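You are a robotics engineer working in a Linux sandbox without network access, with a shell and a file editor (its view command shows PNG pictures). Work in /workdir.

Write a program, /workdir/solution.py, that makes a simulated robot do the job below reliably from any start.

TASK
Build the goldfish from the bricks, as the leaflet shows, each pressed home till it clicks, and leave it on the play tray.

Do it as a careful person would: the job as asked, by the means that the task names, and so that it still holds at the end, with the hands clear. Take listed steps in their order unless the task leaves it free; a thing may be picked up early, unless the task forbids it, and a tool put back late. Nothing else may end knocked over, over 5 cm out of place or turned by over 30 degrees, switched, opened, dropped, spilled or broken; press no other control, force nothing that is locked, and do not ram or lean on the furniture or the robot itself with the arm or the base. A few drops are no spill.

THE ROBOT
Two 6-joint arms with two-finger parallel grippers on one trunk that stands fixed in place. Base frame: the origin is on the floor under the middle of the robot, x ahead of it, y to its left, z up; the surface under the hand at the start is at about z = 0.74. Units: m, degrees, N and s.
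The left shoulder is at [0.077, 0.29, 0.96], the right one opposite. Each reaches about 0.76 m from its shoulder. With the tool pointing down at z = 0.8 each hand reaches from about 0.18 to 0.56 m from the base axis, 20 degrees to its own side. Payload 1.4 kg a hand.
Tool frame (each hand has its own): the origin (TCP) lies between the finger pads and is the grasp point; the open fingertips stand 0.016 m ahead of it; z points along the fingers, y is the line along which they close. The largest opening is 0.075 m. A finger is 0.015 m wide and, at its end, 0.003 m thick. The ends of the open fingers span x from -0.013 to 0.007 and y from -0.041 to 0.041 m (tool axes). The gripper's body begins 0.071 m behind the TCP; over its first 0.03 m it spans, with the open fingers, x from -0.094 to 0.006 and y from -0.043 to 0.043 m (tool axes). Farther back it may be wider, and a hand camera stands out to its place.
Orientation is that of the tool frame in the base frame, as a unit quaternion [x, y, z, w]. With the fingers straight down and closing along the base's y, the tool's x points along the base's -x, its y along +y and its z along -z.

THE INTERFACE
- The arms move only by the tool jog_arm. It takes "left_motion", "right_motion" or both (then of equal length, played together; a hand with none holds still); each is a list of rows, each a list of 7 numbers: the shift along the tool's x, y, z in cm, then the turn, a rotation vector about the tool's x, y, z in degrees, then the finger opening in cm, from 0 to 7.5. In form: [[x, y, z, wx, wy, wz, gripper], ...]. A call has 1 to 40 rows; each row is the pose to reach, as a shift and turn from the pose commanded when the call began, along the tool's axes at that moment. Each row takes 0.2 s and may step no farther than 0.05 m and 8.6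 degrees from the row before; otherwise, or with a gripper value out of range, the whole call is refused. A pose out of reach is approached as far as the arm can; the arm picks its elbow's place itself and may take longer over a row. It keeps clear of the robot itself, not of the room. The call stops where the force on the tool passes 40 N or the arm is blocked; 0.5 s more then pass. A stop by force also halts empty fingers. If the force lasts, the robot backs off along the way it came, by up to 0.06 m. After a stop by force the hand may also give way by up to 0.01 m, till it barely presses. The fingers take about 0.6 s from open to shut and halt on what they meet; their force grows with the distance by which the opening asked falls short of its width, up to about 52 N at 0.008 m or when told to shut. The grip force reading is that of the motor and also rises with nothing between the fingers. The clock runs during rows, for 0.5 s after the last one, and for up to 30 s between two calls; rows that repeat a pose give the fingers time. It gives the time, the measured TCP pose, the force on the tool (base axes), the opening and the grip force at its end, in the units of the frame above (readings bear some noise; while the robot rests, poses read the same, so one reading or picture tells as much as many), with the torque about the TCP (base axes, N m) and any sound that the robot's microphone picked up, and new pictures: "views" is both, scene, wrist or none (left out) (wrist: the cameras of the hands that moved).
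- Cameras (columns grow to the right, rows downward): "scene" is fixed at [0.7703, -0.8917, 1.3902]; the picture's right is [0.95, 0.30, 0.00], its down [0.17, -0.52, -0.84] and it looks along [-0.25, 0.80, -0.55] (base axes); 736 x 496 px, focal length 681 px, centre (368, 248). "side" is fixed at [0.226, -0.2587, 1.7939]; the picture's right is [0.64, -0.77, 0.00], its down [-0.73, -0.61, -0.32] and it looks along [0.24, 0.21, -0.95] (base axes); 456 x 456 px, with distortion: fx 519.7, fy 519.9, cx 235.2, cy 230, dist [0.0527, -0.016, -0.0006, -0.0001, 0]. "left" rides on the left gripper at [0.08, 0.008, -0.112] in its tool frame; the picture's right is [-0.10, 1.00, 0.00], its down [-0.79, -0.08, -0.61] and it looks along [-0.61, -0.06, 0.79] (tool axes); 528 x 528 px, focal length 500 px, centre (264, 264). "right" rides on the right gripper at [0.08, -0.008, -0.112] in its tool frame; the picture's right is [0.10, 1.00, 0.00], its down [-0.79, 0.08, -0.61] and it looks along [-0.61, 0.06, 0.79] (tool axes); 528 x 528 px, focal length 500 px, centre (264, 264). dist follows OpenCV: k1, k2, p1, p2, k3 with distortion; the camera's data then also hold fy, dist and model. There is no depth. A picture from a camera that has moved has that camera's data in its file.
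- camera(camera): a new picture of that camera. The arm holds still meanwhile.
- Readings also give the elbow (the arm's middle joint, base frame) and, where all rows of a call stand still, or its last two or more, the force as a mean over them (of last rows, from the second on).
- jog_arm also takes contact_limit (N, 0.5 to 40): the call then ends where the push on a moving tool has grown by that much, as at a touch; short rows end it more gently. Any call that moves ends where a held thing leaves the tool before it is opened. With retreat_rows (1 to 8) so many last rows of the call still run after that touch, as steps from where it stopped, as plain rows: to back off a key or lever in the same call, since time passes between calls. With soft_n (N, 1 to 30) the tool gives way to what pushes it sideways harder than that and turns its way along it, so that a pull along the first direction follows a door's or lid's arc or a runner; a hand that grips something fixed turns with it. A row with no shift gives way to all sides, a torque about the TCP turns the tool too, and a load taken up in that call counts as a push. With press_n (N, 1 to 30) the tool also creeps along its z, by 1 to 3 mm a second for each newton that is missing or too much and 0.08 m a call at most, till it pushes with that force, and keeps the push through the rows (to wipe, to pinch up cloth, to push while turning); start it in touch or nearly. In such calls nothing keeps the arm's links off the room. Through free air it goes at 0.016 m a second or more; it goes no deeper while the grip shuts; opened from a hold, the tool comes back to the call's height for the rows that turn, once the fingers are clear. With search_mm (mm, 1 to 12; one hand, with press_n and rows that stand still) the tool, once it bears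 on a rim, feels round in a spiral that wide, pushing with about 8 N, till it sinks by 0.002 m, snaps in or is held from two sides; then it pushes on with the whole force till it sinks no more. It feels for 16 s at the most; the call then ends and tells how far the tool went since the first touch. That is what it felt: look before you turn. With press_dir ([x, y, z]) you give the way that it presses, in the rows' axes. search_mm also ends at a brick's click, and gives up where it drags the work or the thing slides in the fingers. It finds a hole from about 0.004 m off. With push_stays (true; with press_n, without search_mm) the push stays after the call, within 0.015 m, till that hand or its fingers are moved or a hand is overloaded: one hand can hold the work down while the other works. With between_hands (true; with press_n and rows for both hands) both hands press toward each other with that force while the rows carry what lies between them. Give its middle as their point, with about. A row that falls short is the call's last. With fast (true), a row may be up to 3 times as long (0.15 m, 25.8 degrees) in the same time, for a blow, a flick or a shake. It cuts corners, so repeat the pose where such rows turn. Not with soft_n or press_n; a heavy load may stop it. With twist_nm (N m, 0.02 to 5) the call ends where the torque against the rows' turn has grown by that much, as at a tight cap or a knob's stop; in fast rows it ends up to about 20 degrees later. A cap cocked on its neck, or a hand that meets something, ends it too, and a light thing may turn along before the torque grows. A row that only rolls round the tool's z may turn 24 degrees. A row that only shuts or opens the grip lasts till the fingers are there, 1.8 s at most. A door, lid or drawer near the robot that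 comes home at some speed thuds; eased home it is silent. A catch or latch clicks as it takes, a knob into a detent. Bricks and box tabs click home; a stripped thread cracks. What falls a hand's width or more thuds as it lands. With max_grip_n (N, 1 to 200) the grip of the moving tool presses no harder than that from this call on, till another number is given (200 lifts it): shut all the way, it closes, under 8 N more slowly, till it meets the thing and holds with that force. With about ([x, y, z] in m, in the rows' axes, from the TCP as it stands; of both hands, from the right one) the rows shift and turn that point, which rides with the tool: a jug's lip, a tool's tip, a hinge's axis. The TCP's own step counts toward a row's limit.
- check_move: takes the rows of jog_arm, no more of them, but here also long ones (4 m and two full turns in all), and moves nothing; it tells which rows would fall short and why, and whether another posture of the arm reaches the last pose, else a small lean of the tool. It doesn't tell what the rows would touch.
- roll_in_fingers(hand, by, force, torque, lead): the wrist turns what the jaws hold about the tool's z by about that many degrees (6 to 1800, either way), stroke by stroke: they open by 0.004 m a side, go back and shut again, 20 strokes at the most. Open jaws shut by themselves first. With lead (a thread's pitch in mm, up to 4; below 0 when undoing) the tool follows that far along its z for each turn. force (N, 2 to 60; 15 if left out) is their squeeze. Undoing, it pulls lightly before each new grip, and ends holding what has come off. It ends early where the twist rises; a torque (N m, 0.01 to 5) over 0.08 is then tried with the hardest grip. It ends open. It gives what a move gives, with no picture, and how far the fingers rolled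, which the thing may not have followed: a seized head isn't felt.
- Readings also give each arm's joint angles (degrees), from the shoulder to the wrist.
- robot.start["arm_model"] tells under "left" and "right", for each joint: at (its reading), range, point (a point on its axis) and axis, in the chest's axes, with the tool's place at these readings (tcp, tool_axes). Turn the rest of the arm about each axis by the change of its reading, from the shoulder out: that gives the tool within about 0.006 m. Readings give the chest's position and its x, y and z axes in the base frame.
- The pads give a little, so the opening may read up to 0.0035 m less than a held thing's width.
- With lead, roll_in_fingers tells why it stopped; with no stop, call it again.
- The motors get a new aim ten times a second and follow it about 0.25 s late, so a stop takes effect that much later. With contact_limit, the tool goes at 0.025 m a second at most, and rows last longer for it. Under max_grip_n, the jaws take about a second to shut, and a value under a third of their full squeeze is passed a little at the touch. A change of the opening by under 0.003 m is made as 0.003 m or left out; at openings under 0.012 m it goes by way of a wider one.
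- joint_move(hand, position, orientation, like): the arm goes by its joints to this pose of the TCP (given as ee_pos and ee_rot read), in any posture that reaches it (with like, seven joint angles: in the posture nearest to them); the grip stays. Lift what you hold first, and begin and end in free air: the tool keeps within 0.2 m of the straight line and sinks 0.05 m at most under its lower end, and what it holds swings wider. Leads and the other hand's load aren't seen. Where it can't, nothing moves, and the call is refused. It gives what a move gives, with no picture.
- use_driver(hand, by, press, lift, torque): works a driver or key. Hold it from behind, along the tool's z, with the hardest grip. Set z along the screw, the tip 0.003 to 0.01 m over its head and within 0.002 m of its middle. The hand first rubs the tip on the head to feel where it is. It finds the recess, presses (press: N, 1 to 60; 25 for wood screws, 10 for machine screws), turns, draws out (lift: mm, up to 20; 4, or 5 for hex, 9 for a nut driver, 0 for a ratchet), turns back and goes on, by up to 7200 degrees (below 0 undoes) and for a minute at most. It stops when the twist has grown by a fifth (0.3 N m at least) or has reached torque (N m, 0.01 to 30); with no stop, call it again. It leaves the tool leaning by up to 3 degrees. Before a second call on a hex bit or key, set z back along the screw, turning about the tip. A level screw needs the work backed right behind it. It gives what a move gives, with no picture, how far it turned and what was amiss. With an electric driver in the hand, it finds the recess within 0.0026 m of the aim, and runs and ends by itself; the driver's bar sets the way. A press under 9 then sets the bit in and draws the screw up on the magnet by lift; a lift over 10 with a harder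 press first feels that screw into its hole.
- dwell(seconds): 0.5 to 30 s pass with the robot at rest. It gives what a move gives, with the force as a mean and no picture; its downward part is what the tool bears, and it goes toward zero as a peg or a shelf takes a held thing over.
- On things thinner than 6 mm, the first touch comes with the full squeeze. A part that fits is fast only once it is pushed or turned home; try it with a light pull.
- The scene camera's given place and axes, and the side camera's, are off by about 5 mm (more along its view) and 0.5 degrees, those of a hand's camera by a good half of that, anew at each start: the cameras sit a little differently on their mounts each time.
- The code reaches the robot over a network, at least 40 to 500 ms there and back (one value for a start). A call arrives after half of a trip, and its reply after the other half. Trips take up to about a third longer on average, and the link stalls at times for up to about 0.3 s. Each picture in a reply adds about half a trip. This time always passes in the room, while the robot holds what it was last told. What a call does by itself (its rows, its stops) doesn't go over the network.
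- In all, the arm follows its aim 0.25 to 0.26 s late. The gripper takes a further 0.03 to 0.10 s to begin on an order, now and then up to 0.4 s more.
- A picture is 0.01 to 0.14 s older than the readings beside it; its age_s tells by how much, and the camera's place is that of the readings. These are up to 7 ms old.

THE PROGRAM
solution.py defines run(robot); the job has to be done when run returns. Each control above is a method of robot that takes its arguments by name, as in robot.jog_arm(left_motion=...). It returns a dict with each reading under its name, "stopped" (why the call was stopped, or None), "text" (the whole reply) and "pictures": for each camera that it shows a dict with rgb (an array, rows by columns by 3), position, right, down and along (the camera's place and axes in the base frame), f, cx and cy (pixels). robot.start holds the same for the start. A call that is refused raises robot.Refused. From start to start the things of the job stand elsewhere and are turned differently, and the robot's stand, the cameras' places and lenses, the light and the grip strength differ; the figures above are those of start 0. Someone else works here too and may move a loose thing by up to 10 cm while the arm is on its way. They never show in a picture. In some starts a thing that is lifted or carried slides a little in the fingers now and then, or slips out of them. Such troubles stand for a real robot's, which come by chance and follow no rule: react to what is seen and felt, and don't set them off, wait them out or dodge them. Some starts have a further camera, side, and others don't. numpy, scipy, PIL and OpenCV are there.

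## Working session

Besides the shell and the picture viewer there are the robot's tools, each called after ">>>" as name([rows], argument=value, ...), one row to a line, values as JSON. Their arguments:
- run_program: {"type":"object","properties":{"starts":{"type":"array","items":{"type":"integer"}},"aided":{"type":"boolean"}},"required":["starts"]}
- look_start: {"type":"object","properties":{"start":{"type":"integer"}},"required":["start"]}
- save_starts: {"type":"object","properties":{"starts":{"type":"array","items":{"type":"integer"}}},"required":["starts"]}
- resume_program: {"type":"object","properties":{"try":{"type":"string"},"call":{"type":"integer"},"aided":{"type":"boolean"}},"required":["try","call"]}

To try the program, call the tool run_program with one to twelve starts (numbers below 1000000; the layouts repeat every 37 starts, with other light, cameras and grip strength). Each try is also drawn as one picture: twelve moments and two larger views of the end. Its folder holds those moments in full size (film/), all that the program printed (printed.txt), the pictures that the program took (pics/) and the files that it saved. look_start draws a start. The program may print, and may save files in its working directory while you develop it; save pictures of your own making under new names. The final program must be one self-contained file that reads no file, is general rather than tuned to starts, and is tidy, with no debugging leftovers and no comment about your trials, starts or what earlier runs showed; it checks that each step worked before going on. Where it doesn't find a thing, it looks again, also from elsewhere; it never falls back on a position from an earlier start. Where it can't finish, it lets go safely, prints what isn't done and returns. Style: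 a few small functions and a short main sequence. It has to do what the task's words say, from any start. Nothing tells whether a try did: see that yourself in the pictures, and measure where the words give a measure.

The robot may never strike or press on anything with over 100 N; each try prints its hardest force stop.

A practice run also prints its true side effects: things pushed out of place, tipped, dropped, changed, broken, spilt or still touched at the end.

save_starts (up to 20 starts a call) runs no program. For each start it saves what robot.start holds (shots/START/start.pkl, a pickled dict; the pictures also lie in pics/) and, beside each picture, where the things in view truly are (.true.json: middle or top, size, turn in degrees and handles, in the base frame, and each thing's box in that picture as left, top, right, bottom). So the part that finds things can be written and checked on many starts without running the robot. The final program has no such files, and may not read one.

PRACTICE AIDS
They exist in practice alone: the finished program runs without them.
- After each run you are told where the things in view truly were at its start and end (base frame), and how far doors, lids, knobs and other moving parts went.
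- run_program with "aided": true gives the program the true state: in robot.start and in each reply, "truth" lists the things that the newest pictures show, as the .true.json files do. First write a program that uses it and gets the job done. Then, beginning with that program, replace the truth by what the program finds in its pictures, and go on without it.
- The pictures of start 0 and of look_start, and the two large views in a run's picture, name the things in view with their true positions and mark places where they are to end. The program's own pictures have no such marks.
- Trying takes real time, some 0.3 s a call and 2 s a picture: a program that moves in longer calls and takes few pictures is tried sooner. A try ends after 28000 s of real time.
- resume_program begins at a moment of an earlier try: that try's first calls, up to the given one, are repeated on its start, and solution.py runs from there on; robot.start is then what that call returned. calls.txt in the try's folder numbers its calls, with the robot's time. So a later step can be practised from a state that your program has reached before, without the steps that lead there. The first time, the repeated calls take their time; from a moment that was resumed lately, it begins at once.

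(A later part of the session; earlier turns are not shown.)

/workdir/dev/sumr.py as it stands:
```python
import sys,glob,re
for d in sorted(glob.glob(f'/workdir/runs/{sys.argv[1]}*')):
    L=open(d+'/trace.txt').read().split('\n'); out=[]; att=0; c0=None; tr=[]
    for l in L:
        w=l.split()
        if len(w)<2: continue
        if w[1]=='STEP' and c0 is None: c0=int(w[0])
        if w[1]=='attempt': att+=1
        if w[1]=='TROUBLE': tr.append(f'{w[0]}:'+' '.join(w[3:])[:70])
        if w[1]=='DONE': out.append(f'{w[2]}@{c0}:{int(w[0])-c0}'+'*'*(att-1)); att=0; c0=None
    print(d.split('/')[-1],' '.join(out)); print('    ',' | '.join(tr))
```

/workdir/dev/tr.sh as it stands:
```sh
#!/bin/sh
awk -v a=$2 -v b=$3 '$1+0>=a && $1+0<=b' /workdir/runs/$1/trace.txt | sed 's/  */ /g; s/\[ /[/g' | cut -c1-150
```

>>> run_program(starts=[449,457,464,480,468,475,462,450,448,479,446,465])

```text
start 449: the program ran to its end; ended at 781 s after 252 calls; force stops 0; side effects: none; picture: runs/018_start449/film.png
truly, at the start (base frame, m): play tray top [0.525, 0.019, 0.744], turned 101.0 degrees; blue base plate middle [0.59, 0.032, 0.749], turned -78.0 degrees; light blue two-by-three brick middle [0.444, -0.018, 0.756], turned 100.0 degrees; green round brick middle [0.595, 0.173, 0.756], turned 102.0 degrees; white two-by-four building plate middle [0.61, -0.232, 0.749], turned 104.0 degrees; green round plate middle [0.534, 0.165, 0.749], turned -77.0 degrees; orange two-by-four brick middle [0.551, -0.245, 0.756], turned -78.0 degrees; orange two-by-three brick middle [0.461, 0.22, 0.756], turned -76.0 degrees; yellow two-by-four building plate middle [0.521, 0.243, 0.749], turned -79.0 degrees; orange two-by-three building plate middle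 [0.458, -0.094, 0.749], turned 100.0 degrees; orange two-by-four building plate middle [0.489, -0.253, 0.749], turned 101.0 degrees; orange two-by-two brick middle [0.582, 0.238, 0.756], turned 98.0 degrees; orange two-by-two sloped brick middle [0.476, 0.155, 0.756], turned 99.0 degrees; red two-by-two sloped brick middle [0.594, -0.157, 0.756], turned -82.0 degrees; white one-by-two brick middle [0.683, -0.238, 0.756], turned 98.0 degrees; black round brick middle [0.673, -0.182, 0.756], turned -77.0 degrees
truly, at the end (base frame, m): play tray top [0.525, 0.019, 0.744], turned 101.0 degrees; blue base plate middle [0.487, 0.039, 0.749], turned -106.0 degrees; light blue two-by-three brick middle [0.489, 0.047, 0.762], turned 74.0 degrees; green round brick middle [0.473, -0.007, 0.762], turned 74.0 degrees; white two-by-four building plate middle [0.487, 0.039, 0.775], turned 74.0 degrees; green round plate middle [0.473, -0.007, 0.775], turned -16.0 degrees; orange two-by-four brick middle [0.478, 0.008, 0.788], turned 74.0 degrees; orange two-by-three brick middle [0.494, 0.062, 0.788], turned 74.0 degrees; yellow two-by-four building plate middle [0.487, 0.039, 0.801], turned 164.0 degrees; orange two-by-three building plate middle [0.458, -0.094, 0.749], turned 100.0 degrees; orange two-by-four building plate middle [0.473, -0.007, 0.801], turned 74.0 degrees; orange two-by-two brick middle [0.582, 0.238, 0.756], turned 98.0 degrees; orange two-by-two sloped brick middle [0.476, 0.155, 0.756], turned 99.0 degrees; red two-by-two sloped brick middle [0.594, -0.157, 0.756], turned -82.0 degrees; white one-by-two brick middle [0.683, -0.238, 0.756], turned 98.0 degrees; black round brick middle [0.673, -0.182, 0.756], turned -77.0 degrees
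Setback: the white 2x4 plate can't be brought to its seat
Setback: the orange 2x3 plate isn't where it was
Setback: the orange 2x3 plate isn't where it was
Setback: the orange 2x3 plate isn't where it was
Setback: the orange 2x3 plate isn't where it was
Setback: the orange 2x3 plate isn't where it was
Setback: the orange 2x3 plate isn't where it was
Not done; still to be fitted: orange 2x3 plate, orange 2x2 sloped brick, orange 2x2 brick, red 2x2 sloped brick, white 1x2 brick, black 1x1 round brick, black 1x1 round brick, red 2x3 sloped brick, orange 2x2 sloped brick
real time 1377 in calls 1300 calls 253 pictures 194 clock 781.1
BUILT 8

start 457: the program ran to its end; ended at 1095 s after 367 calls; force stops 1, the hardest at 57 N; side effects: none; picture: runs/018_start457/film.png
truly, at the start (base frame, m): play tray top [0.547, -0.023, 0.744], turned -86.0 degrees; blue base plate middle [0.481, -0.029, 0.749], turned 95.0 degrees; light blue two-by-three brick middle [0.631, 0.004, 0.756], turned -87.0 degrees; green round brick middle [0.459, -0.168, 0.756], turned -85.0 degrees; white two-by-four building plate middle [0.492, 0.236, 0.749], turned -83.0 degrees; green round plate middle [0.521, -0.167, 0.749], turned 96.0 degrees; orange two-by-four brick middle [0.552, 0.242, 0.756], turned 95.0 degrees; orange two-by-three brick middle [0.587, -0.231, 0.756], turned 97.0 degrees; yellow two-by-four building plate middle [0.525, -0.247, 0.749], turned 94.0 degrees; orange two-by-three building plate middle [0.626, 0.081, 0.749], turned -87.0 degrees; orange two-by-four building plate middle [0.614, 0.243, 0.749], turned -85.0 degrees; orange two-by-two brick middle [0.465, -0.234, 0.756], turned -89.0 degrees; orange two-by-two sloped brick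 middle [0.58, -0.164, 0.756], turned -88.0 degrees; red two-by-two sloped brick middle [0.499, 0.159, 0.756], turned 91.0 degrees; white one-by-two brick middle [0.42, 0.25, 0.756], turned -89.0 degrees; black round brick middle [0.424, 0.193, 0.756], turned 96.0 degrees
truly, at the end (base frame, m): play tray top [0.547, -0.023, 0.744], turned -86.0 degrees; blue base plate middle [0.461, 0.016, 0.749], turned 90.0 degrees; light blue two-by-three brick middle [0.461, 0.024, 0.762], turned -90.0 degrees; green round brick middle [0.461, -0.032, 0.762], turned -90.0 degrees; white two-by-four building plate middle [0.461, 0.016, 0.775], turned -90.0 degrees; green round plate middle [0.461, -0.032, 0.775], turned 90.0 degrees; orange two-by-four brick middle [0.461, -0.016, 0.788], turned 90.0 degrees; orange two-by-three brick middle [0.461, 0.04, 0.788], turned 90.0 degrees; yellow two-by-four building plate middle [0.461, 0.016, 0.801], turned 180.0 degrees; orange two-by-three building plate middle [0.461, 0.056, 0.801], turned 90.0 degrees; orange two-by-four building plate middle [0.46, -0.111, 0.749], turned 105.0 degrees; orange two-by-two brick middle [0.461, 0.016, 0.813], turned -90.0 degrees; orange two-by-two sloped brick middle [0.465, -0.126, 0.762], turned 105.0 degrees; red two-by-two sloped brick middle [0.456, -0.095, 0.762], turned -75.0 degrees; white one-by-two brick middle [0.42, 0.25, 0.756], turned -89.0 degrees; black round brick middle [0.424, 0.193, 0.756], turned 96.0 degrees
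Setback: the seat isn't to be made out
Setback: the base plate isn't where it was
Setback: the base plate isn't where it was
Setback: the red 2x2 sloped brick hasn't stayed on its studs
Setback: the base plate isn't where it was
Setback: the base plate isn't where it was
Setback: the base plate isn't where it was
Not done; still to be fitted: red 2x2 sloped brick, white 1x2 brick, black 1x1 round brick, black 1x1 round brick, red 2x3 sloped brick, orange 2x2 sloped brick
real time 1997 in calls 1881 calls 368 pictures 282 clock 1094.8
BUILT 11

start 464: the program ran to its end; ended at 1203 s after 490 calls; force stops 0; side effects: none; picture: runs/018_start464/film.png
truly, at the start (base frame, m): play tray top [0.52, -0.093, 0.744], turned -110.0 degrees; blue base plate middle [0.457, -0.072, 0.749], turned 72.0 degrees; light blue two-by-three brick middle [0.608, -0.102, 0.756], turned -110.0 degrees; green round brick middle [0.381, -0.191, 0.756], turned -108.0 degrees; white two-by-four building plate middle [0.573, 0.167, 0.749], turned -106.0 degrees; green round plate middle [0.438, -0.214, 0.749], turned 72.0 degrees; orange two-by-four brick middle [0.63, 0.148, 0.756], turned 72.0 degrees; orange two-by-three brick middle [0.473, -0.299, 0.756], turned 73.0 degrees; yellow two-by-four building plate middle [0.41, -0.289, 0.749], turned 71.0 degrees; orange two-by-three building plate middle [0.634, -0.029, 0.749], turned -110.0 degrees; orange two-by-four building plate middle [0.688, 0.124, 0.749], turned -109.0 degrees; orange two-by-two brick middle [0.36, -0.253, 0.756], turned -112.0 degrees; orange two-by-two sloped brick middle [0.493, -0.235, 0.756], turned -111.0 degrees; red two-by-two sloped brick middle [0.549, 0.094, 0.756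], turned 68.0 degrees; white one-by-two brick middle [0.513, 0.209, 0.756], turned -113.0 degrees; black round brick middle [0.494, 0.155, 0.756], turned 73.0 degrees
truly, at the end (base frame, m): play tray top [0.521, -0.093, 0.744], turned -110.0 degrees; blue base plate middle [0.478, -0.066, 0.749], turned 70.0 degrees; light blue two-by-three brick middle [0.481, -0.058, 0.762], turned 70.0 degrees; green round brick middle [0.462, -0.111, 0.762], turned 160.0 degrees; white two-by-four building plate middle [0.478, -0.066, 0.775], turned 70.0 degrees; green round plate middle [0.462, -0.111, 0.775], turned 70.0 degrees; orange two-by-four brick middle [0.467, -0.096, 0.788], turned 70.0 degrees; orange two-by-three brick middle [0.487, -0.043, 0.788], turned 70.0 degrees; yellow two-by-four building plate middle [0.478, -0.066, 0.801], turned 160.0 degrees; orange two-by-three building plate middle [0.492, -0.028, 0.8], turned -110.0 degrees; orange two-by-four building plate middle [0.462, -0.111, 0.8], turned -110.0 degrees; orange two-by-two brick middle [0.478, -0.066, 0.813], turned -110.0 degrees; orange two-by-two sloped brick middle [0.467, -0.096, 0.814], turned -110.0 degrees; red two-by-two sloped brick middle [0.456, -0.126, 0.813], turned 70.0 degrees; white one-by-two brick middle [0.487, -0.043, 0.813], turned -20.0 degrees; black round brick middle [0.5, -0.031, 0.813], turned -119.0 degrees
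Setback: the black 1x1 round brick isn't where it was
Setback: the base plate isn't where it was
Setback: the red 2x3 sloped brick isn't where it was
Setback: the red 2x3 sloped brick isn't where it was
Setback: the red 2x3 sloped brick isn't where it was
Setback: the red 2x3 sloped brick isn't where it was
Setback: the red 2x3 sloped brick isn't where it was
Setback: the red 2x3 sloped brick isn't where it was
Not done; still to be fitted: red 2x3 sloped brick, orange 2x2 sloped brick
real time 2186 in calls 2020 calls 491 pictures 389 clock 1202.6
BUILT 15

start 480: the program ran to its end; ended at 698 s after 253 calls; force stops 0; side effects: none; picture: runs/018_start480/film.png
truly, at the start (base frame, m): play tray top [0.555, -0.005, 0.744], turned -89.0 degrees; blue base plate middle [0.489, -0.008, 0.749], turned 92.0 degrees; light blue two-by-three brick middle [0.641, 0.018, 0.756], turned -89.0 degrees; green round brick middle [0.461, -0.146, 0.756], turned -87.0 degrees; white two-by-four building plate middle [0.512, 0.256, 0.749], turned -86.0 degrees; green round plate middle [0.523, -0.148, 0.749], turned 93.0 degrees; orange two-by-four brick middle [0.572, 0.259, 0.756], turned 93.0 degrees; orange two-by-three brick middle [0.585, -0.214, 0.756], turned 94.0 degrees; yellow two-by-four building plate middle [0.523, -0.227, 0.749], turned 92.0 degrees; orange two-by-three building plate middle [0.639, 0.095, 0.749], turned -90.0 degrees; orange two-by-four building plate middle [0.635, 0.258, 0.749], turned -88.0 degrees; orange two-by-two brick middle [0.463, -0.212, 0.756], turned -91.0 degrees; orange two-by-two sloped brick middle [0.581, -0.148, 0.756], turned -90.0 degrees; red two-by-two sloped brick middle [0.516, 0.179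, 0.756], turned 89.0 degrees; white one-by-two brick middle [0.442, 0.274, 0.756], turned -92.0 degrees; black round brick middle [0.442, 0.217, 0.756], turned 94.0 degrees
truly, at the end (base frame, m): play tray top [0.556, -0.005, 0.744], turned -89.0 degrees; blue base plate middle [0.486, -0.01, 0.749], turned 92.0 degrees; light blue two-by-three brick middle [0.486, -0.002, 0.762], turned -88.0 degrees; green round brick middle [0.488, -0.058, 0.762], turned 92.0 degrees; white two-by-four building plate middle [0.486, -0.01, 0.775], turned -88.0 degrees; green round plate middle [0.488, -0.058, 0.775], turned 92.0 degrees; orange two-by-four brick middle [0.487, -0.042, 0.788], turned 92.0 degrees; orange two-by-three brick middle [0.486, 0.013, 0.788], turned 92.0 degrees; yellow two-by-four building plate middle [0.499, -0.15, 0.749], turned -179.0 degrees; orange two-by-three building plate middle [0.639, 0.095, 0.749], turned -90.0 degrees; orange two-by-four building plate middle [0.635, 0.258, 0.749], turned -88.0 degrees; orange two-by-two brick middle [0.463, -0.212, 0.756], turned -91.0 degrees; orange two-by-two sloped brick middle [0.581, -0.148, 0.756], turned -90.0 degrees; red two-by-two sloped brick middle [0.516, 0.179, 0.756], turned 89.0 degrees; white one-by-two brick middle [0.442, 0.274, 0.756], turned -92.0 degrees; black round brick middle [0.442, 0.217, 0.756], turned 94.0 degrees
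Setback: the light blue 2x3 brick can't be gripped where it seems to lie
Setback: the base plate has moved
Setback: the right arm didn't get where it was sent
Setback: the base plate isn't where it was
Setback: the base plate isn't where it was
Setback: the base plate isn't where it was
Setback: the base plate isn't where it was
Not done; still to be fitted: yellow 2x4 plate, orange 2x4 plate, orange 2x3 plate, orange 2x2 sloped brick, orange 2x2 brick, red 2x2 sloped brick, white 1x2 brick, black 1x1 round brick, black 1x1 round brick, red 2x3 sloped brick, orange 2x2 sloped brick
real time 1248 in calls 1151 calls 254 pictures 192 clock 697.9
BUILT 6

start 468: the program ran to its end; ended at 1053 s after 417 calls; force stops 0; side effects: none; picture: runs/018_start468/film.png
truly, at the start (base frame, m): play tray top [0.538, -0.104, 0.744], turned -78.0 degrees; blue base plate middle [0.472, -0.119, 0.749], turned 103.0 degrees; light blue two-by-three brick middle [0.617, -0.066, 0.756], turned -78.0 degrees; green round brick middle [0.471, -0.26, 0.756], turned -76.0 degrees; white two-by-four building plate middle [0.446, 0.145, 0.749], turned -75.0 degrees; green round plate middle [0.532, -0.25, 0.749], turned 104.0 degrees; orange two-by-four brick middle [0.504, 0.159, 0.756], turned 104.0 degrees; orange two-by-three brick middle [0.606, -0.304, 0.756], turned 105.0 degrees; yellow two-by-four building plate middle [0.547, -0.329, 0.749], turned 103.0 degrees; orange two-by-three building plate middle [0.601, 0.01, 0.749], turned -79.0 degrees; orange two-by-four building plate middle [0.566, 0.169, 0.749], turned -77.0 degrees; orange two-by-two brick middle [0.485, -0.325, 0.756], turned -80.0 degrees; orange two-by-two sloped brick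 middle [0.589, -0.239, 0.756], turned -79.0 degrees; red two-by-two sloped brick middle [0.464, 0.07, 0.756], turned 100.0 degrees; white one-by-two brick middle [0.373, 0.149, 0.756], turned -81.0 degrees; black round brick middle [0.385, 0.093, 0.756], turned 104.0 degrees
truly, at the end (base frame, m): play tray top [0.538, -0.104, 0.744], turned -78.0 degrees; blue base plate middle [0.468, -0.125, 0.749], turned 103.0 degrees; light blue two-by-three brick middle [0.47, -0.133, 0.762], turned 103.0 degrees; green round brick middle [0.457, -0.078, 0.762], turned -77.0 degrees; white two-by-four building plate middle [0.468, -0.125, 0.775], turned 103.0 degrees; green round plate middle [0.457, -0.078, 0.775], turned 103.0 degrees; orange two-by-four brick middle [0.46, -0.094, 0.788], turned 103.0 degrees; orange two-by-three brick middle [0.473, -0.149, 0.788], turned 103.0 degrees; yellow two-by-four building plate middle [0.468, -0.125, 0.801], turned -167.0 degrees; orange two-by-three building plate middle [0.477, -0.164, 0.8], turned 103.0 degrees; orange two-by-four building plate middle [0.457, -0.078, 0.801], turned -77.0 degrees; orange two-by-two brick middle [0.468, -0.125, 0.813], turned -167.0 degrees; orange two-by-two sloped brick middle [0.475, -0.157, 0.833], turned -76.0 degrees; red two-by-two sloped brick middle [0.453, -0.063, 0.813], turned -77.0 degrees; white one-by-two brick middle [0.473, -0.149, 0.813], turned 14.0 degrees; black round brick middle [0.485, -0.162, 0.813], turned -124.0 degrees
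The goldfish is built.
real time 1860 in calls 1766 calls 418 pictures 311 clock 1053.4
BUILT 17

start 475: the program ran to its end; ended at 1390 s after 510 calls; force stops 0; side effects: none; picture: runs/018_start475/film.png
truly, at the start (base frame, m): play tray top [0.519, 0.058, 0.744], turned 73.0 degrees; blue base plate middle [0.584, 0.04, 0.749], turned -106.0 degrees; light blue two-by-three brick middle [0.431, 0.063, 0.756], turned 72.0 degrees; green round brick middle [0.654, 0.162, 0.756], turned 74.0 degrees; white two-by-four building plate middle [0.479, -0.204, 0.749], turned 76.0 degrees; green round plate middle [0.595, 0.184, 0.749], turned -105.0 degrees; orange two-by-four brick middle [0.42, -0.187, 0.756], turned -106.0 degrees; orange two-by-three brick middle [0.557, 0.266, 0.756], turned -104.0 degrees; yellow two-by-four building plate middle [0.62, 0.259, 0.749], turned -107.0 degrees; orange two-by-three building plate middle [0.408, -0.011, 0.749], turned 72.0 degrees; orange two-by-four building plate middle [0.361, -0.166, 0.749], turned 74.0 degrees; orange two-by-two brick middle [0.672, 0.226, 0.756], turned 70.0 degrees; orange two-by-two sloped brick middle [0.54, 0.202, 0.756], turned 71.0 degrees; red two-by-two sloped brick middle [0.499, -0.129, 0.756], turned -110.0 degrees; white one-by-two brick middle [0.54, -0.243, 0.756], turned 70.0 degrees; black round brick middle [0.557, -0.188, 0.756], turned -105.0 degrees
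truly, at the end (base frame, m): play tray top [0.52, 0.058, 0.744], turned 73.0 degrees; blue base plate middle [0.519, 0.044, 0.749], turned -98.0 degrees; light blue two-by-three brick middle [0.52, 0.052, 0.762], turned 82.0 degrees; green round brick middle [0.512, -0.004, 0.762], turned 82.0 degrees; white two-by-four building plate middle [0.519, 0.044, 0.775], turned 82.0 degrees; green round plate middle [0.512, -0.004, 0.775], turned -98.0 degrees; orange two-by-four brick middle [0.515, 0.012, 0.788], turned -98.0 degrees; orange two-by-three brick middle [0.522, 0.068, 0.788], turned 82.0 degrees; yellow two-by-four building plate middle [0.519, 0.044, 0.801], turned 172.0 degrees; orange two-by-three building plate middle [0.524, 0.083, 0.8], turned 82.0 degrees; orange two-by-four building plate middle [0.512, -0.004, 0.801], turned 82.0 degrees; orange two-by-two brick middle [0.519, 0.044, 0.813], turned -98.0 degrees; orange two-by-two sloped brick middle [0.523, 0.076, 0.833], turned 82.0 degrees; red two-by-two sloped brick middle [0.51, -0.02, 0.813], turned 82.0 degrees; white one-by-two brick middle [0.522, 0.068, 0.813], turned 172.0 degrees; black round brick middle [0.516, 0.085, 0.813], turned 110.0 degrees
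Setback: the left arm didn't get where it was sent
Setback: the black 1x1 round brick wasn't gripped squarely
Setback: the orange 2x2 sloped brick isn't where it was
The goldfish is built.
real time 2350 in calls 2211 calls 511 pictures 378 clock 1389.7
BUILT 17

start 462: the program ran to its end; ended at 1228 s after 476 calls; force stops 0; side effects: none; picture: runs/018_start462/film.png
truly, at the start (base frame, m): play tray top [0.517, 0.003, 0.744], turned 91.0 degrees; blue base plate middle [0.584, 0.005, 0.749], turned -88.0 degrees; light blue two-by-three brick middle [0.432, -0.019, 0.756], turned 90.0 degrees; green round brick middle [0.614, 0.143, 0.756], turned 92.0 degrees; white two-by-four building plate middle [0.557, -0.259, 0.749], turned 94.0 degrees; green round plate middle [0.552, 0.145, 0.749], turned -88.0 degrees; orange two-by-four brick middle [0.497, -0.261, 0.756], turned -88.0 degrees; orange two-by-three brick middle [0.49, 0.213, 0.756], turned -86.0 degrees; yellow two-by-four building plate middle [0.553, 0.225, 0.749], turned -89.0 degrees; orange two-by-three building plate middle [0.432, -0.096, 0.749], turned 90.0 degrees; orange two-by-four building plate middle [0.434, -0.258, 0.749], turned 91.0 degrees; orange two-by-two brick middle [0.612, 0.209, 0.756], turned 88.0 degrees; orange two-by-two sloped brick middle [0.493, 0.146, 0.756], turned 89.0 degrees; red two-by-two sloped brick middle [0.554, -0.182, 0.756], turned -92.0 degrees; white one-by-two brick middle [0.627, -0.278, 0.756], turned 88.0 degrees; black round brick middle [0.627, -0.22, 0.756], turned -87.0 degrees
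truly, at the end (base frame, m): play tray top [0.517, 0.003, 0.744], turned 91.0 degrees; blue base plate middle [0.498, 0.049, 0.749], turned -61.0 degrees; light blue two-by-three brick middle [0.494, 0.056, 0.762], turned 119.0 degrees; green round brick middle [0.521, 0.008, 0.762], turned 29.0 degrees; white two-by-four building plate middle [0.498, 0.05, 0.775], turned 119.0 degrees; green round plate middle [0.521, 0.008, 0.775], turned -61.0 degrees; orange two-by-four brick middle [0.513, 0.022, 0.788], turned -61.0 degrees; orange two-by-three brick middle [0.486, 0.071, 0.788], turned -61.0 degrees; yellow two-by-four building plate middle [0.498, 0.05, 0.801], turned -151.0 degrees; orange two-by-three building plate middle [0.478, 0.085, 0.8], turned 119.0 degrees; orange two-by-four building plate middle [0.521, 0.008, 0.801], turned 119.0 degrees; orange two-by-two brick middle [0.498, 0.05, 0.813], turned 29.0 degrees; orange two-by-two sloped brick middle [0.482, 0.078, 0.833], turned 119.0 degrees; red two-by-two sloped brick middle [0.529, -0.006, 0.814], turned 119.0 degrees; white one-by-two brick middle [0.486, 0.071, 0.813], turned 29.0 degrees; black round brick middle [0.471, 0.081, 0.813], turned 7.0 degrees
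Setback: the seat isn't to be made out
Setback: the orange 2x2 sloped brick isn't where it was
The goldfish is built.
real time 2076 in calls 1925 calls 477 pictures 354 clock 1228.2
BUILT 17

start 450: the program ran to its end; ended at 1389 s after 613 calls; force stops 0; side effects: none; picture: runs/018_start450/film.png
truly, at the start (base frame, m): play tray top [0.513, 0.015, 0.744], turned 84.0 degrees; blue base plate middle [0.58, 0.009, 0.749], turned -95.0 degrees; light blue two-by-three brick middle [0.426, 0.003, 0.756], turned 84.0 degrees; green round brick middle [0.625, 0.143, 0.756], turned 86.0 degrees; white two-by-four building plate middle [0.524, -0.25, 0.749], turned 87.0 degrees; green round plate middle [0.564, 0.152, 0.749], turned -94.0 degrees; orange two-by-four brick middle [0.464, -0.245, 0.756], turned -94.0 degrees; orange two-by-three brick middle [0.51, 0.226, 0.756], turned -93.0 degrees; yellow two-by-four building plate middle [0.573, 0.231, 0.749], turned -95.0 degrees; orange two-by-three building plate middle [0.418, -0.075, 0.749], turned 83.0 degrees; orange two-by-four building plate middle [0.402, -0.236, 0.749], turned 85.0 degrees; orange two-by-two brick middle [0.631, 0.209, 0.756], turned 82.0 degrees; orange two-by-two sloped brick middle [0.506, 0.159, 0.756], turned 83.0 degrees; red two-by-two sloped brick middle [0.53, -0.173, 0.756], turned -98.0 degrees; white one-by-two brick middle [0.592, -0.277, 0.756], turned 81.0 degrees; black round brick middle [0.598, -0.22, 0.756], turned -94.0 degrees
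truly, at the end (base frame, m): play tray top [0.514, 0.015, 0.744], turned 84.0 degrees; blue base plate middle [0.473, -0.017, 0.749], turned -71.0 degrees; light blue two-by-three brick middle [0.475, -0.025, 0.762], turned 109.0 degrees; green round brick middle [0.457, 0.028, 0.762], turned 19.0 degrees; white two-by-four building plate middle [0.473, -0.017, 0.775], turned 109.0 degrees; green round plate middle [0.457, 0.028, 0.775], turned -71.0 degrees; orange two-by-four brick middle [0.462, 0.013, 0.788], turned -71.0 degrees; orange two-by-three brick middle [0.481, -0.04, 0.788], turned -71.0 degrees; yellow two-by-four building plate middle [0.473, -0.017, 0.801], turned -161.0 degrees; orange two-by-three building plate middle [0.486, -0.055, 0.8], turned -71.0 degrees; orange two-by-four building plate middle [0.457, 0.028, 0.8], turned 109.0 degrees; orange two-by-two brick middle [0.473, -0.017, 0.813], turned -161.0 degrees; orange two-by-two sloped brick middle [0.462, 0.013, 0.813], turned 109.0 degrees; red two-by-two sloped brick middle [0.452, 0.044, 0.813], turned -71.0 degrees; white one-by-two brick middle [0.481, -0.04, 0.813], turned -160.0 degrees; black round brick middle [0.479, -0.058, 0.813], turned 18.0 degrees
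Setback: the black 1x1 round brick didn't go onto its studs
The goldfish is built.
real time 3016 in calls 2831 calls 614 pictures 500 clock 1388.7
BUILT 17

start 448: the program ran to its end; ended at 1578 s after 563 calls; force stops 0; side effects: none; picture: runs/018_start448/film.png
truly, at the start (base frame, m): play tray top [0.516, -0.01, 0.744], turned -89.0 degrees; blue base plate middle [0.449, -0.012, 0.749], turned 92.0 degrees; light blue two-by-three brick middle [0.602, 0.012, 0.756], turned -90.0 degrees; green round brick middle [0.42, -0.15, 0.756], turned -88.0 degrees; white two-by-four building plate middle [0.476, 0.252, 0.749], turned -86.0 degrees; green round plate middle [0.482, -0.153, 0.749], turned 92.0 degrees; orange two-by-four brick middle [0.536, 0.254, 0.756], turned 92.0 degrees; orange two-by-three brick middle [0.543, -0.22, 0.756], turned 94.0 degrees; yellow two-by-four building plate middle [0.481, -0.232, 0.749], turned 91.0 degrees; orange two-by-three building plate middle [0.601, 0.089, 0.749], turned -90.0 degrees; orange two-by-four building plate middle [0.599, 0.251, 0.749], turned -89.0 degrees; orange two-by-two brick middle [0.421, -0.216, 0.756], turned -92.0 degrees; orange two-by-two sloped brick middle [0.54, -0.153, 0.756], turned -91.0 degrees; red two-by-two sloped brick middle [0.479, 0.175, 0.756], turned 88.0 degrees; white one-by-two brick middle [0.406, 0.27, 0.756], turned -92.0 degrees; black round brick middle [0.406, 0.213, 0.756], turned 93.0 degrees
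truly, at the end (base frame, m): play tray top [0.516, -0.011, 0.744], turned -89.0 degrees; blue base plate middle [0.445, -0.013, 0.749], turned 92.0 degrees; light blue two-by-three brick middle [0.445, -0.005, 0.762], turned -88.0 degrees; green round brick middle [0.447, -0.061, 0.762], turned -178.0 degrees; white two-by-four building plate middle [0.445, -0.013, 0.775], turned -88.0 degrees; green round plate middle [0.447, -0.061, 0.775], turned 2.0 degrees; orange two-by-four brick middle [0.446, -0.045, 0.788], turned -88.0 degrees; orange two-by-three brick middle [0.444, 0.011, 0.788], turned 92.0 degrees; yellow two-by-four building plate middle [0.445, -0.013, 0.801], turned -178.0 degrees; orange two-by-three building plate middle [0.444, 0.027, 0.8], turned -88.0 degrees; orange two-by-four building plate middle [0.447, -0.061, 0.801], turned -88.0 degrees; orange two-by-two brick middle [0.445, -0.013, 0.813], turned -88.0 degrees; orange two-by-two sloped brick middle [0.447, -0.045, 0.813], turned -88.0 degrees; red two-by-two sloped brick middle [0.448, -0.077, 0.813], turned 92.0 degrees; white one-by-two brick middle [0.444, 0.011, 0.813], turned 2.0 degrees; black round brick middle [0.436, 0.026, 0.813], turned 7.0 degrees
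Setback: the orange 2x3 plate can't be gripped where it seems to lie
Setback: the base plate isn't where it was
Setback: the base plate isn't to be seen
Setback: the base plate isn't where it was
Setback: the base plate isn't where it was
Setback: the white 1x2 brick isn't where it was
Setback: the white 1x2 brick isn't where it was
Setback: the white 1x2 brick isn't where it was
Setback: the white 1x2 brick isn't where it was
All bricks are in place, but 1 of them weren't heard to click.
real time 2831 in calls 2642 calls 564 pictures 450 clock 1578.2
BUILT 17

start 479: the program ran to its end; ended at 1103 s after 411 calls; force stops 0; side effects: none; picture: runs/018_start479/film.png
truly, at the start (base frame, m): play tray top [0.545, 0.001, 0.744], turned -92.0 degrees; blue base plate middle [0.478, 0.001, 0.749], turned 90.0 degrees; light blue two-by-three brick middle [0.631, 0.019, 0.756], turned -92.0 degrees; green round brick middle [0.443, -0.136, 0.756], turned -90.0 degrees; white two-by-four building plate middle [0.514, 0.264, 0.749], turned -88.0 degrees; green round plate middle [0.505, -0.141, 0.749], turned 90.0 degrees; orange two-by-four brick middle [0.575, 0.264, 0.756], turned 90.0 degrees; orange two-by-three brick middle [0.564, -0.21, 0.756], turned 91.0 degrees; yellow two-by-four building plate middle [0.501, -0.22, 0.749], turned 89.0 degrees; orange two-by-three building plate middle [0.634, 0.097, 0.749], turned -92.0 degrees; orange two-by-four building plate middle [0.637, 0.259, 0.749], turned -91.0 degrees; orange two-by-two brick middle [0.442, -0.202, 0.756], turned -94.0 degrees; orange two-by-two sloped brick middle [0.564, -0.143, 0.756], turned -93.0 degrees; red two-by-two sloped brick middle [0.515, 0.187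, 0.756], turned 86.0 degrees; white one-by-two brick middle [0.445, 0.285, 0.756], turned -94.0 degrees; black round brick middle [0.443, 0.228, 0.756], turned 91.0 degrees
truly, at the end (base frame, m): play tray top [0.545, 0.001, 0.744], turned -92.0 degrees; blue base plate middle [0.475, -0.004, 0.749], turned 90.0 degrees; light blue two-by-three brick middle [0.475, 0.004, 0.762], turned 90.0 degrees; green round brick middle [0.475, -0.052, 0.762], turned -180.0 degrees; white two-by-four building plate middle [0.475, -0.004, 0.775], turned -90.0 degrees; green round plate middle [0.475, -0.052, 0.775], turned 90.0 degrees; orange two-by-four brick middle [0.475, -0.036, 0.788], turned 90.0 degrees; orange two-by-three brick middle [0.474, 0.02, 0.788], turned 90.0 degrees; yellow two-by-four building plate middle [0.474, -0.004, 0.801], turned -180.0 degrees; orange two-by-three building plate middle [0.474, 0.036, 0.8], turned 90.0 degrees; orange two-by-four building plate middle [0.474, -0.052, 0.801], turned -90.0 degrees; orange two-by-two brick middle [0.474, -0.004, 0.813], turned -90.0 degrees; orange two-by-two sloped brick middle [0.474, 0.028, 0.832], turned 90.0 degrees; red two-by-two sloped brick middle [0.474, -0.068, 0.814], turned 90.0 degrees; white one-by-two brick middle [0.474, 0.02, 0.813], turned 180.0 degrees; black round brick middle [0.482, 0.036, 0.813], turned 146.0 degrees
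The goldfish is built.
real time 2025 in calls 1914 calls 412 pictures 316 clock 1102.9
BUILT 17

start 446: the program ran to its end; ended at 1149 s after 426 calls; force stops 0; side effects: none; picture: runs/018_start446/film.png
truly, at the start (base frame, m): play tray top [0.501, -0.027, 0.744], turned 94.0 degrees; blue base plate middle [0.567, -0.02, 0.749], turned -84.0 degrees; light blue two-by-three brick middle [0.417, -0.054, 0.756], turned 94.0 degrees; green round brick middle [0.588, 0.119, 0.756], turned 96.0 degrees; white two-by-four building plate middle [0.558, -0.285, 0.749], turned 98.0 degrees; green round plate middle [0.526, 0.118, 0.749], turned -84.0 degrees; orange two-by-four brick middle [0.498, -0.291, 0.756], turned -84.0 degrees; orange two-by-three brick middle [0.46, 0.181, 0.756], turned -83.0 degrees; yellow two-by-four building plate middle [0.521, 0.197, 0.749], turned -85.0 degrees; orange two-by-three building plate middle [0.422, -0.131, 0.749], turned 94.0 degrees; orange two-by-four building plate middle [0.436, -0.293, 0.749], turned 95.0 degrees; orange two-by-two brick middle [0.582, 0.185, 0.756], turned 92.0 degrees; orange two-by-two sloped brick middle [0.467, 0.115, 0.756], turned 93.0 degrees; red two-by-two sloped brick middle [0.55, -0.209, 0.756], turned -88.0 degrees; white one-by-two brick middle [0.63, -0.299, 0.756], turned 91.0 degrees; black round brick middle [0.626, -0.242, 0.756], turned -83.0 degrees
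truly, at the end (base frame, m): play tray top [0.501, -0.026, 0.744], turned 94.0 degrees; blue base plate middle [0.496, -0.084, 0.749], turned -85.0 degrees; light blue two-by-three brick middle [0.497, -0.092, 0.762], turned 95.0 degrees; green round brick middle [0.492, -0.037, 0.762], turned 95.0 degrees; white two-by-four building plate middle [0.496, -0.084, 0.775], turned 95.0 degrees; green round plate middle [0.492, -0.037, 0.775], turned -175.0 degrees; orange two-by-four brick middle [0.494, -0.052, 0.788], turned 95.0 degrees; orange two-by-three brick middle [0.499, -0.108, 0.788], turned -85.0 degrees; yellow two-by-four building plate middle [0.497, -0.084, 0.801], turned 5.0 degrees; orange two-by-three building plate middle [0.5, -0.124, 0.8], turned 95.0 degrees; orange two-by-four building plate middle [0.492, -0.037, 0.8], turned -85.0 degrees; orange two-by-two brick middle [0.497, -0.084, 0.813], turned 95.0 degrees; orange two-by-two sloped brick middle [0.5, -0.117, 0.833], turned -85.0 degrees; red two-by-two sloped brick middle [0.491, -0.021, 0.813], turned -85.0 degrees; white one-by-two brick middle [0.499, -0.109, 0.813], turned -175.0 degrees; black round brick middle [0.508, -0.124, 0.813], turned 42.0 degrees
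Setback: the right arm didn't get where it was sent
The goldfish is built.
real time 2040 in calls 1938 calls 427 pictures 327 clock 1149.0
BUILT 17

start 465: the program ran to its end; ended at 1251 s after 479 calls; force stops 1, the hardest at 40 N; side effects: none; picture: runs/018_start465/film.png
truly, at the start (base frame, m): play tray top [0.487, -0.144, 0.744], turned -99.0 degrees; blue base plate middle [0.421, -0.134, 0.749], turned 82.0 degrees; light blue two-by-three brick middle [0.575, -0.137, 0.756], turned -100.0 degrees; green round brick middle [0.368, -0.265, 0.756], turned -98.0 degrees; white two-by-four building plate middle [0.491, 0.121, 0.749], turned -96.0 degrees; green round plate middle [0.429, -0.278, 0.749], turned 83.0 degrees; orange two-by-four brick middle [0.551, 0.113, 0.756], turned 82.0 degrees; orange two-by-three brick middle [0.478, -0.355, 0.756], turned 84.0 degrees; yellow two-by-four building plate middle [0.415, -0.356, 0.749], turned 81.0 degrees; orange two-by-three building plate middle [0.587, -0.06, 0.749], turned -100.0 degrees; orange two-by-four building plate middle [0.612, 0.1, 0.749], turned -98.0 degrees; orange two-by-two brick middle [0.358, -0.331, 0.756], turned -102.0 degrees; orange two-by-two sloped brick middle [0.486, -0.289, 0.756], turned -101.0 degrees; red two-by-two sloped brick middle [0.481, 0.045, 0.756], turned 78.0 degrees; white one-by-two brick middle [0.425, 0.152, 0.756], turned -102.0 degrees; black round brick middle [0.416, 0.095, 0.756], turned 83.0 degrees
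truly, at the end (base frame, m): play tray top [0.487, -0.144, 0.744], turned -99.0 degrees; blue base plate middle [0.414, -0.136, 0.749], turned 84.0 degrees; light blue two-by-three brick middle [0.414, -0.128, 0.762], turned -96.0 degrees; green round brick middle [0.408, -0.184, 0.762], turned -6.0 degrees; white two-by-four building plate middle [0.414, -0.136, 0.775], turned -96.0 degrees; green round plate middle [0.408, -0.184, 0.775], turned 84.0 degrees; orange two-by-four brick middle [0.41, -0.168, 0.788], turned 84.0 degrees; orange two-by-three brick middle [0.416, -0.112, 0.788], turned 84.0 degrees; yellow two-by-four building plate middle [0.414, -0.136, 0.801], turned 174.0 degrees; orange two-by-three building plate middle [0.418, -0.097, 0.8], turned 84.0 degrees; orange two-by-four building plate middle [0.408, -0.184, 0.801], turned -96.0 degrees; orange two-by-two brick middle [0.414, -0.136, 0.813], turned 84.0 degrees; orange two-by-two sloped brick middle [0.41, -0.168, 0.813], turned -96.0 degrees; red two-by-two sloped brick middle [0.407, -0.2, 0.813], turned 84.0 degrees; white one-by-two brick middle [0.416, -0.112, 0.813], turned -6.0 degrees; black round brick middle [0.426, -0.097, 0.813], turned 112.0 degrees
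Setback: the black 1x1 round brick wasn't gripped squarely
The goldfish is built.
real time 2417 in calls 2285 calls 480 pictures 377 clock 1251.0
BUILT 17
```

```bash
cd /workdir && cp -r src dev/src_018; python dev/sumr.py 018 | cut -c1-520; cd dev; cat show.py; ./tr.sh 018_start449 222 236
```

```text
018_start446 1@18:16 2@34:18 3@52:25* 4@77:19 5@96:42 6@138:28 7@166:25 8@191:19 9@210:14 10@224:16 11@240:30 12@270:18 13@288:25 14@313:28 15@341:28 16@369:21* 17@390:35
     105:travel the right arm didn't get where it was sent
018_start448 1@16:13 2@29:23 3@52:15 4@67:39** 5@106:19 6@125:23 7@148:16 8@164:27 9@191:30 10@221:25 11@246:14 12@260:106** 13@366:67** 14@433:37** 15@470:23 16@493:33* 17@526:36
     191:fetch the orange 2x3 plate can't be gripped where it seems to lie | 268:see_model the base plate isn't where it was | 283:free_hand the base plate isn't to be seen | 324:see_model the base plate isn't where it was | 327:see_model the base plate isn't where it was | 333:see_model the base plate isn't where it was | 368:see_brick the white 1x2 brick isn't where it was | 373:see_brick the white 1x2 brick isn't where it was | 378:see_brick the white 1x2 brick isn't where it was | 383:see_brick the white 1x2 br
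018_start449 1@20:15 2@35:20 3@55:18 4@73:80 5@153:17 6@170:15 7@185:20 8@205:13
     117:fetch the white 2x4 plate can't be brought to its seat | 221:see_brick the orange 2x3 plate isn't where it was | 227:see_brick the orange 2x3 plate isn't where it was | 233:see_brick the orange 2x3 plate isn't where it was | 239:see_brick the orange 2x3 plate isn't where it was | 245:see_brick the orange 2x3 plate isn't where it was | 251:see_brick the orange 2x3 plate isn't where it was
018_start450 1@23:21 2@44:20 3@64:14 4@78:28* 5@106:16 6@122:21 7@143:20 8@163:35** 9@198:24 10@222:18 11@240:33 12@273:33* 13@306:17 14@323:203********** 15@526:45 16@571:21* 17@592:20
     494:add_brick the black 1x1 round brick didn't go onto its studs
018_start457 1@14:15 2@29:24 3@53:18 4@71:32 5@103:18 6@121:20 7@141:21 8@162:30 9@192:30 10@222:30 11@252:15
     81:find_seat the seat isn't to be made out | 303:play the right arm was stopped: stopped in row 5 (right hand): the for | 305:see_model the base plate isn't where it was | 310:see_model the base plate isn't where it was | 313:check_latest the red 2x2 sloped brick hasn't stayed on its studs | 332:see_model the base plate isn't where it was | 346:see_model the base plate isn't where it was | 360:see_model the base plate isn't where it was
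018_start462 1@24:34 2@58:20 3@78:16* 4@94:32 5@126:18 6@144:16 7@160:17 8@177:24 9@201:19 10@220:42 11@262:17 12@279:40** 13@319:30 14@349:45 15@394:38 16@432:29 17@461:14
     33:find_seat the seat isn't to be made out | 222:see_brick the orange 2x2 sloped brick isn't where it was
018_start464 1@20:13 2@33:26 3@59:11 4@70:24 5@94:27 6@121:18 7@139:13 8@152:27 9@179:26 10@205:26 11@231:18 12@249:50 13@299:33 14@332:27 15@359:98*****
     333:see_brick the black 1x1 round brick isn't where it was | 339:see_model the base plate isn't where it was | 459:see_brick the red 2x3 sloped brick isn't where it was | 465:see_brick the red 2x3 sloped brick isn't where it was | 471:see_brick the red 2x3 sloped brick isn't where it was | 477:see_brick the red 2x3 sloped brick isn't where it was | 483:see_brick the red 2x3 sloped brick isn't where it was | 489:see_brick the red 2x3 sloped brick isn't where it was
018_start465 1@17:16 2@33:15 3@48:13 4@61:35* 5@96:27 6@123:19 7@142:21 8@163:29 9@192:26 10@218:25 11@243:19 12@262:16 13@278:26 14@304:20* 15@324:76** 16@400:44* 17@444:34
     337:take the black 1x1 round brick wasn't gripped squarely | 396:play the right arm was stopped: stopped in row 4 (right hand): the for
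018_start468 1@16:12 2@28:31* 3@59:15 4@74:32 5@106:15 6@121:31 7@152:15 8@167:21 9@188:25 10@213:17 11@230:14 12@244:29 13@273:30 14@303:24 15@327:22 16@349:45* 17@394:22
     
018_start475 1@23:27 2@50:19 3@69:18 4@87:58* 5@145:15 6@160:18 7@178:21 8@199:19 9@218:20 10@238:12 11@250:30 12@280:23 13@303:33 14@336:29 15@365:65 16@430:30 17@460:49*
     104:travel the left arm didn't get where it was sent | 386:take the black 1x1 round brick wasn't gripped squarely | 461:see_brick the orange 2x2 sloped brick isn't where it was
018_start479 1@13:13 2@26:32 3@58:14 4@72:16 5@88:18 6@106:23 7@129:18 8@147:26 9@173:27 10@200:17 11@217:16 12@233:28 13@261:15 14@276:27 15@303:44 16@347:29* 17@376:34
     
018_start480 1@20:27 2@47:41 3@88:13 4@101:21 5@122:15 6@137:34
     47:fetch the light blue 2x3 brick can't be gripped where it seems to lie | 180:look the base plate has moved | 195:travel the right arm didn't get where it was sent | 210:see_model the base plate isn't where it was | 222:see_model the base plate isn't where it was | 234:see_model the base plate isn't where it was | 246:see_model the base plate isn't where it was
"""show.py run:call[:k] ... draws the refitted model and the load"""
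from common import *
import solution as S
from solution import *
t=[]; Rs={}
args=[a for a in sys.argv[1:] if ':' in a]; plain='-p' in sys.argv; crop='-c' in sys.argv
for arg in args:
    run,calls=arg.split(':'); R=Rs.get(run) or Rs.setdefault(run,load_run(run))
    for i in map(int,calls.split(',')):
        try: v,sc,a=replay(R,i)
        except IndexError:
            c=list(R[0][i][2]['pictures'])[0]; v=View(R[2](i,c)); v.rgb=cv2.resize(v.rgb,(528,400)) if c=='scene' else v.rgb; sc=None
        items=[]
        if not plain and sc:
            p,me=fit_model(v,colour_masks(v,sc.tray),sc.built,sc.base,a.carried())
            items=[(sc.built,p,(255,255,0),a.carried())]*(me>0)+[(alone(s),q,(0,255,0)) for s,q in a.carried()]
        im=draw(v,items,(132,90,396,290) if crop else (0,0,528,400),2 if crop else 1,1.4)
        t.append(cv2.putText(im,f'{run[-3:]}:{i}',(4,16),0,.5,(255,255,255),1))
sheet(t,3 if len(t)>4 or len(t)==3 else 2)
224 find_model [486.2 45. 742.3 73.1 0.4] 0.6
224 level left [0.07 0.84 0.64] [-0.66 6.6 -0.68] [486.7 44.1 744. 73.1 0. ]
225 noted left 9 of 9 []
225 plate [486.7 44.1 744. 73.1 0. ]
225 STEP 9 orange 2x3 plate
225 take orange 2x3 plate left yaw -180 tilt 23 tip [0. 0. 3.54] at [459.3 -93.4 744. 99.1 0. ]
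226 see orange 2x3 plate [0.08 -0.72 2.5 -0.94 0.52 0.63] 0.53
227 TROUBLE in see_brick the orange 2x3 plate isn't where it was
227 RECOVER
230 find_model [487.1 43.7 744.4 73.2 0.1] 0.6
230 level left [0.2 0.87 0.64] [-0.66 6.6 -0.92] [487.2 44.1 744. 73.2 0. ]
231 noted left 9 of 9 []
231 plate [487.2 44.1 744. 73.2 0. ]
231 STEP 9 orange 2x3 plate
231 take orange 2x3 plate left yaw 0 tilt 23 tip [-8. 0. 3.54] at [458.7 -96.6 744. -80.8 0. ]
232 see orange 2x3 plate [-0.8 -0.54 2.67 1.03 -0.65 -0. ] 0.51
233 TROUBLE in see_brick the orange 2x3 plate isn't where it was
233 RECOVER
236 find_model [487.3 45.2 744. 73.2 0.2] 0.62
236 level left [0.1 0.69 0.64] [-0.66 6.6 -1.14] [487.5 44.7 744. 73.2 0. ]
```

```bash
cd /workdir/dev; ./tr.sh 018_start464 457 466; ./tr.sh 018_start448 366 374; python show.py -p 018_start449:226,227 018_start464:458,459 018_start448:367,368
```

```text
457 tamped white 1x2 brick True unclicked 0
457 DONE 15 unclicked 0 merit 0.5 clock 1090.4 real 2048
457 STEP 16 red 2x3 sloped brick
457 take red 2x3 sloped brick left yaw 90 tilt 42 tip [0. 0. 5.21] at [666.9 53. 744. -109.6 0. ]
458 see red 2x3 sloped brick [8.51 5.69 -1.08 0.53 2.36 -0.43] 0.57
459 TROUBLE in see_brick the red 2x3 sloped brick isn't where it was
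459 RECOVER
462 find_model [484.4 -72.3 744.5 69.2 0.7] 0.53
462 level left [0.97 0.81 2.65] [3.78 -0.45 -1.58] [482.5 -72.2 744. 69.2 0. ]
463 noted left 2 of 2 []
463 plate [482.5 -72.2 744. 69.2 0. ]
463 STEP 16 red 2x3 sloped brick
463 take red 2x3 sloped brick left yaw 90 tilt 42 tip [0. 0. 5.21] at [677.1 42.2 744. -110.4 0. ]
464 see red 2x3 sloped brick [1.7 -8.12 -0.71 -0.11 2.09 0.48] 0.55
465 TROUBLE in see_brick the red 2x3 sloped brick isn't where it was
465 RECOVER
366 tamped orange 2x2 sloped brick True unclicked 1
366 DONE 12 unclicked 1 merit 0.5 clock 1047.7 real 1895
366 STEP 13 white 1x2 brick
366 take white 1x2 brick left yaw -270 tilt 23 tip [0. 0. 13.34] at [409.4 266.8 744. -91.6 0. ]
367 see white 1x2 brick [-3.42 -6.13 0.08 -0.06 0.35 -1.09] 0.51
368 TROUBLE in see_brick the white 1x2 brick isn't where it was
368 RECOVER
371 find_model [443. -5. 743.2 92.1 1.1] 0.53
371 level left [-0.39 -4.2 2.84] [-4.04 -1.48 3.75] [445.5 -6.3 744. 92.1 0. ]
372 noted left 5 of 5 []
372 plate [445.5 -6.3 744. 92.1 0. ]
372 STEP 13 white 1x2 brick
372 take white 1x2 brick left yaw -270 tilt 23 tip [0. 0. 13.34] at [404.5 269.5 744. -92.5 0. ]
373 TROUBLE in see_brick the white 1x2 brick isn't where it was
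373 RECOVER
```

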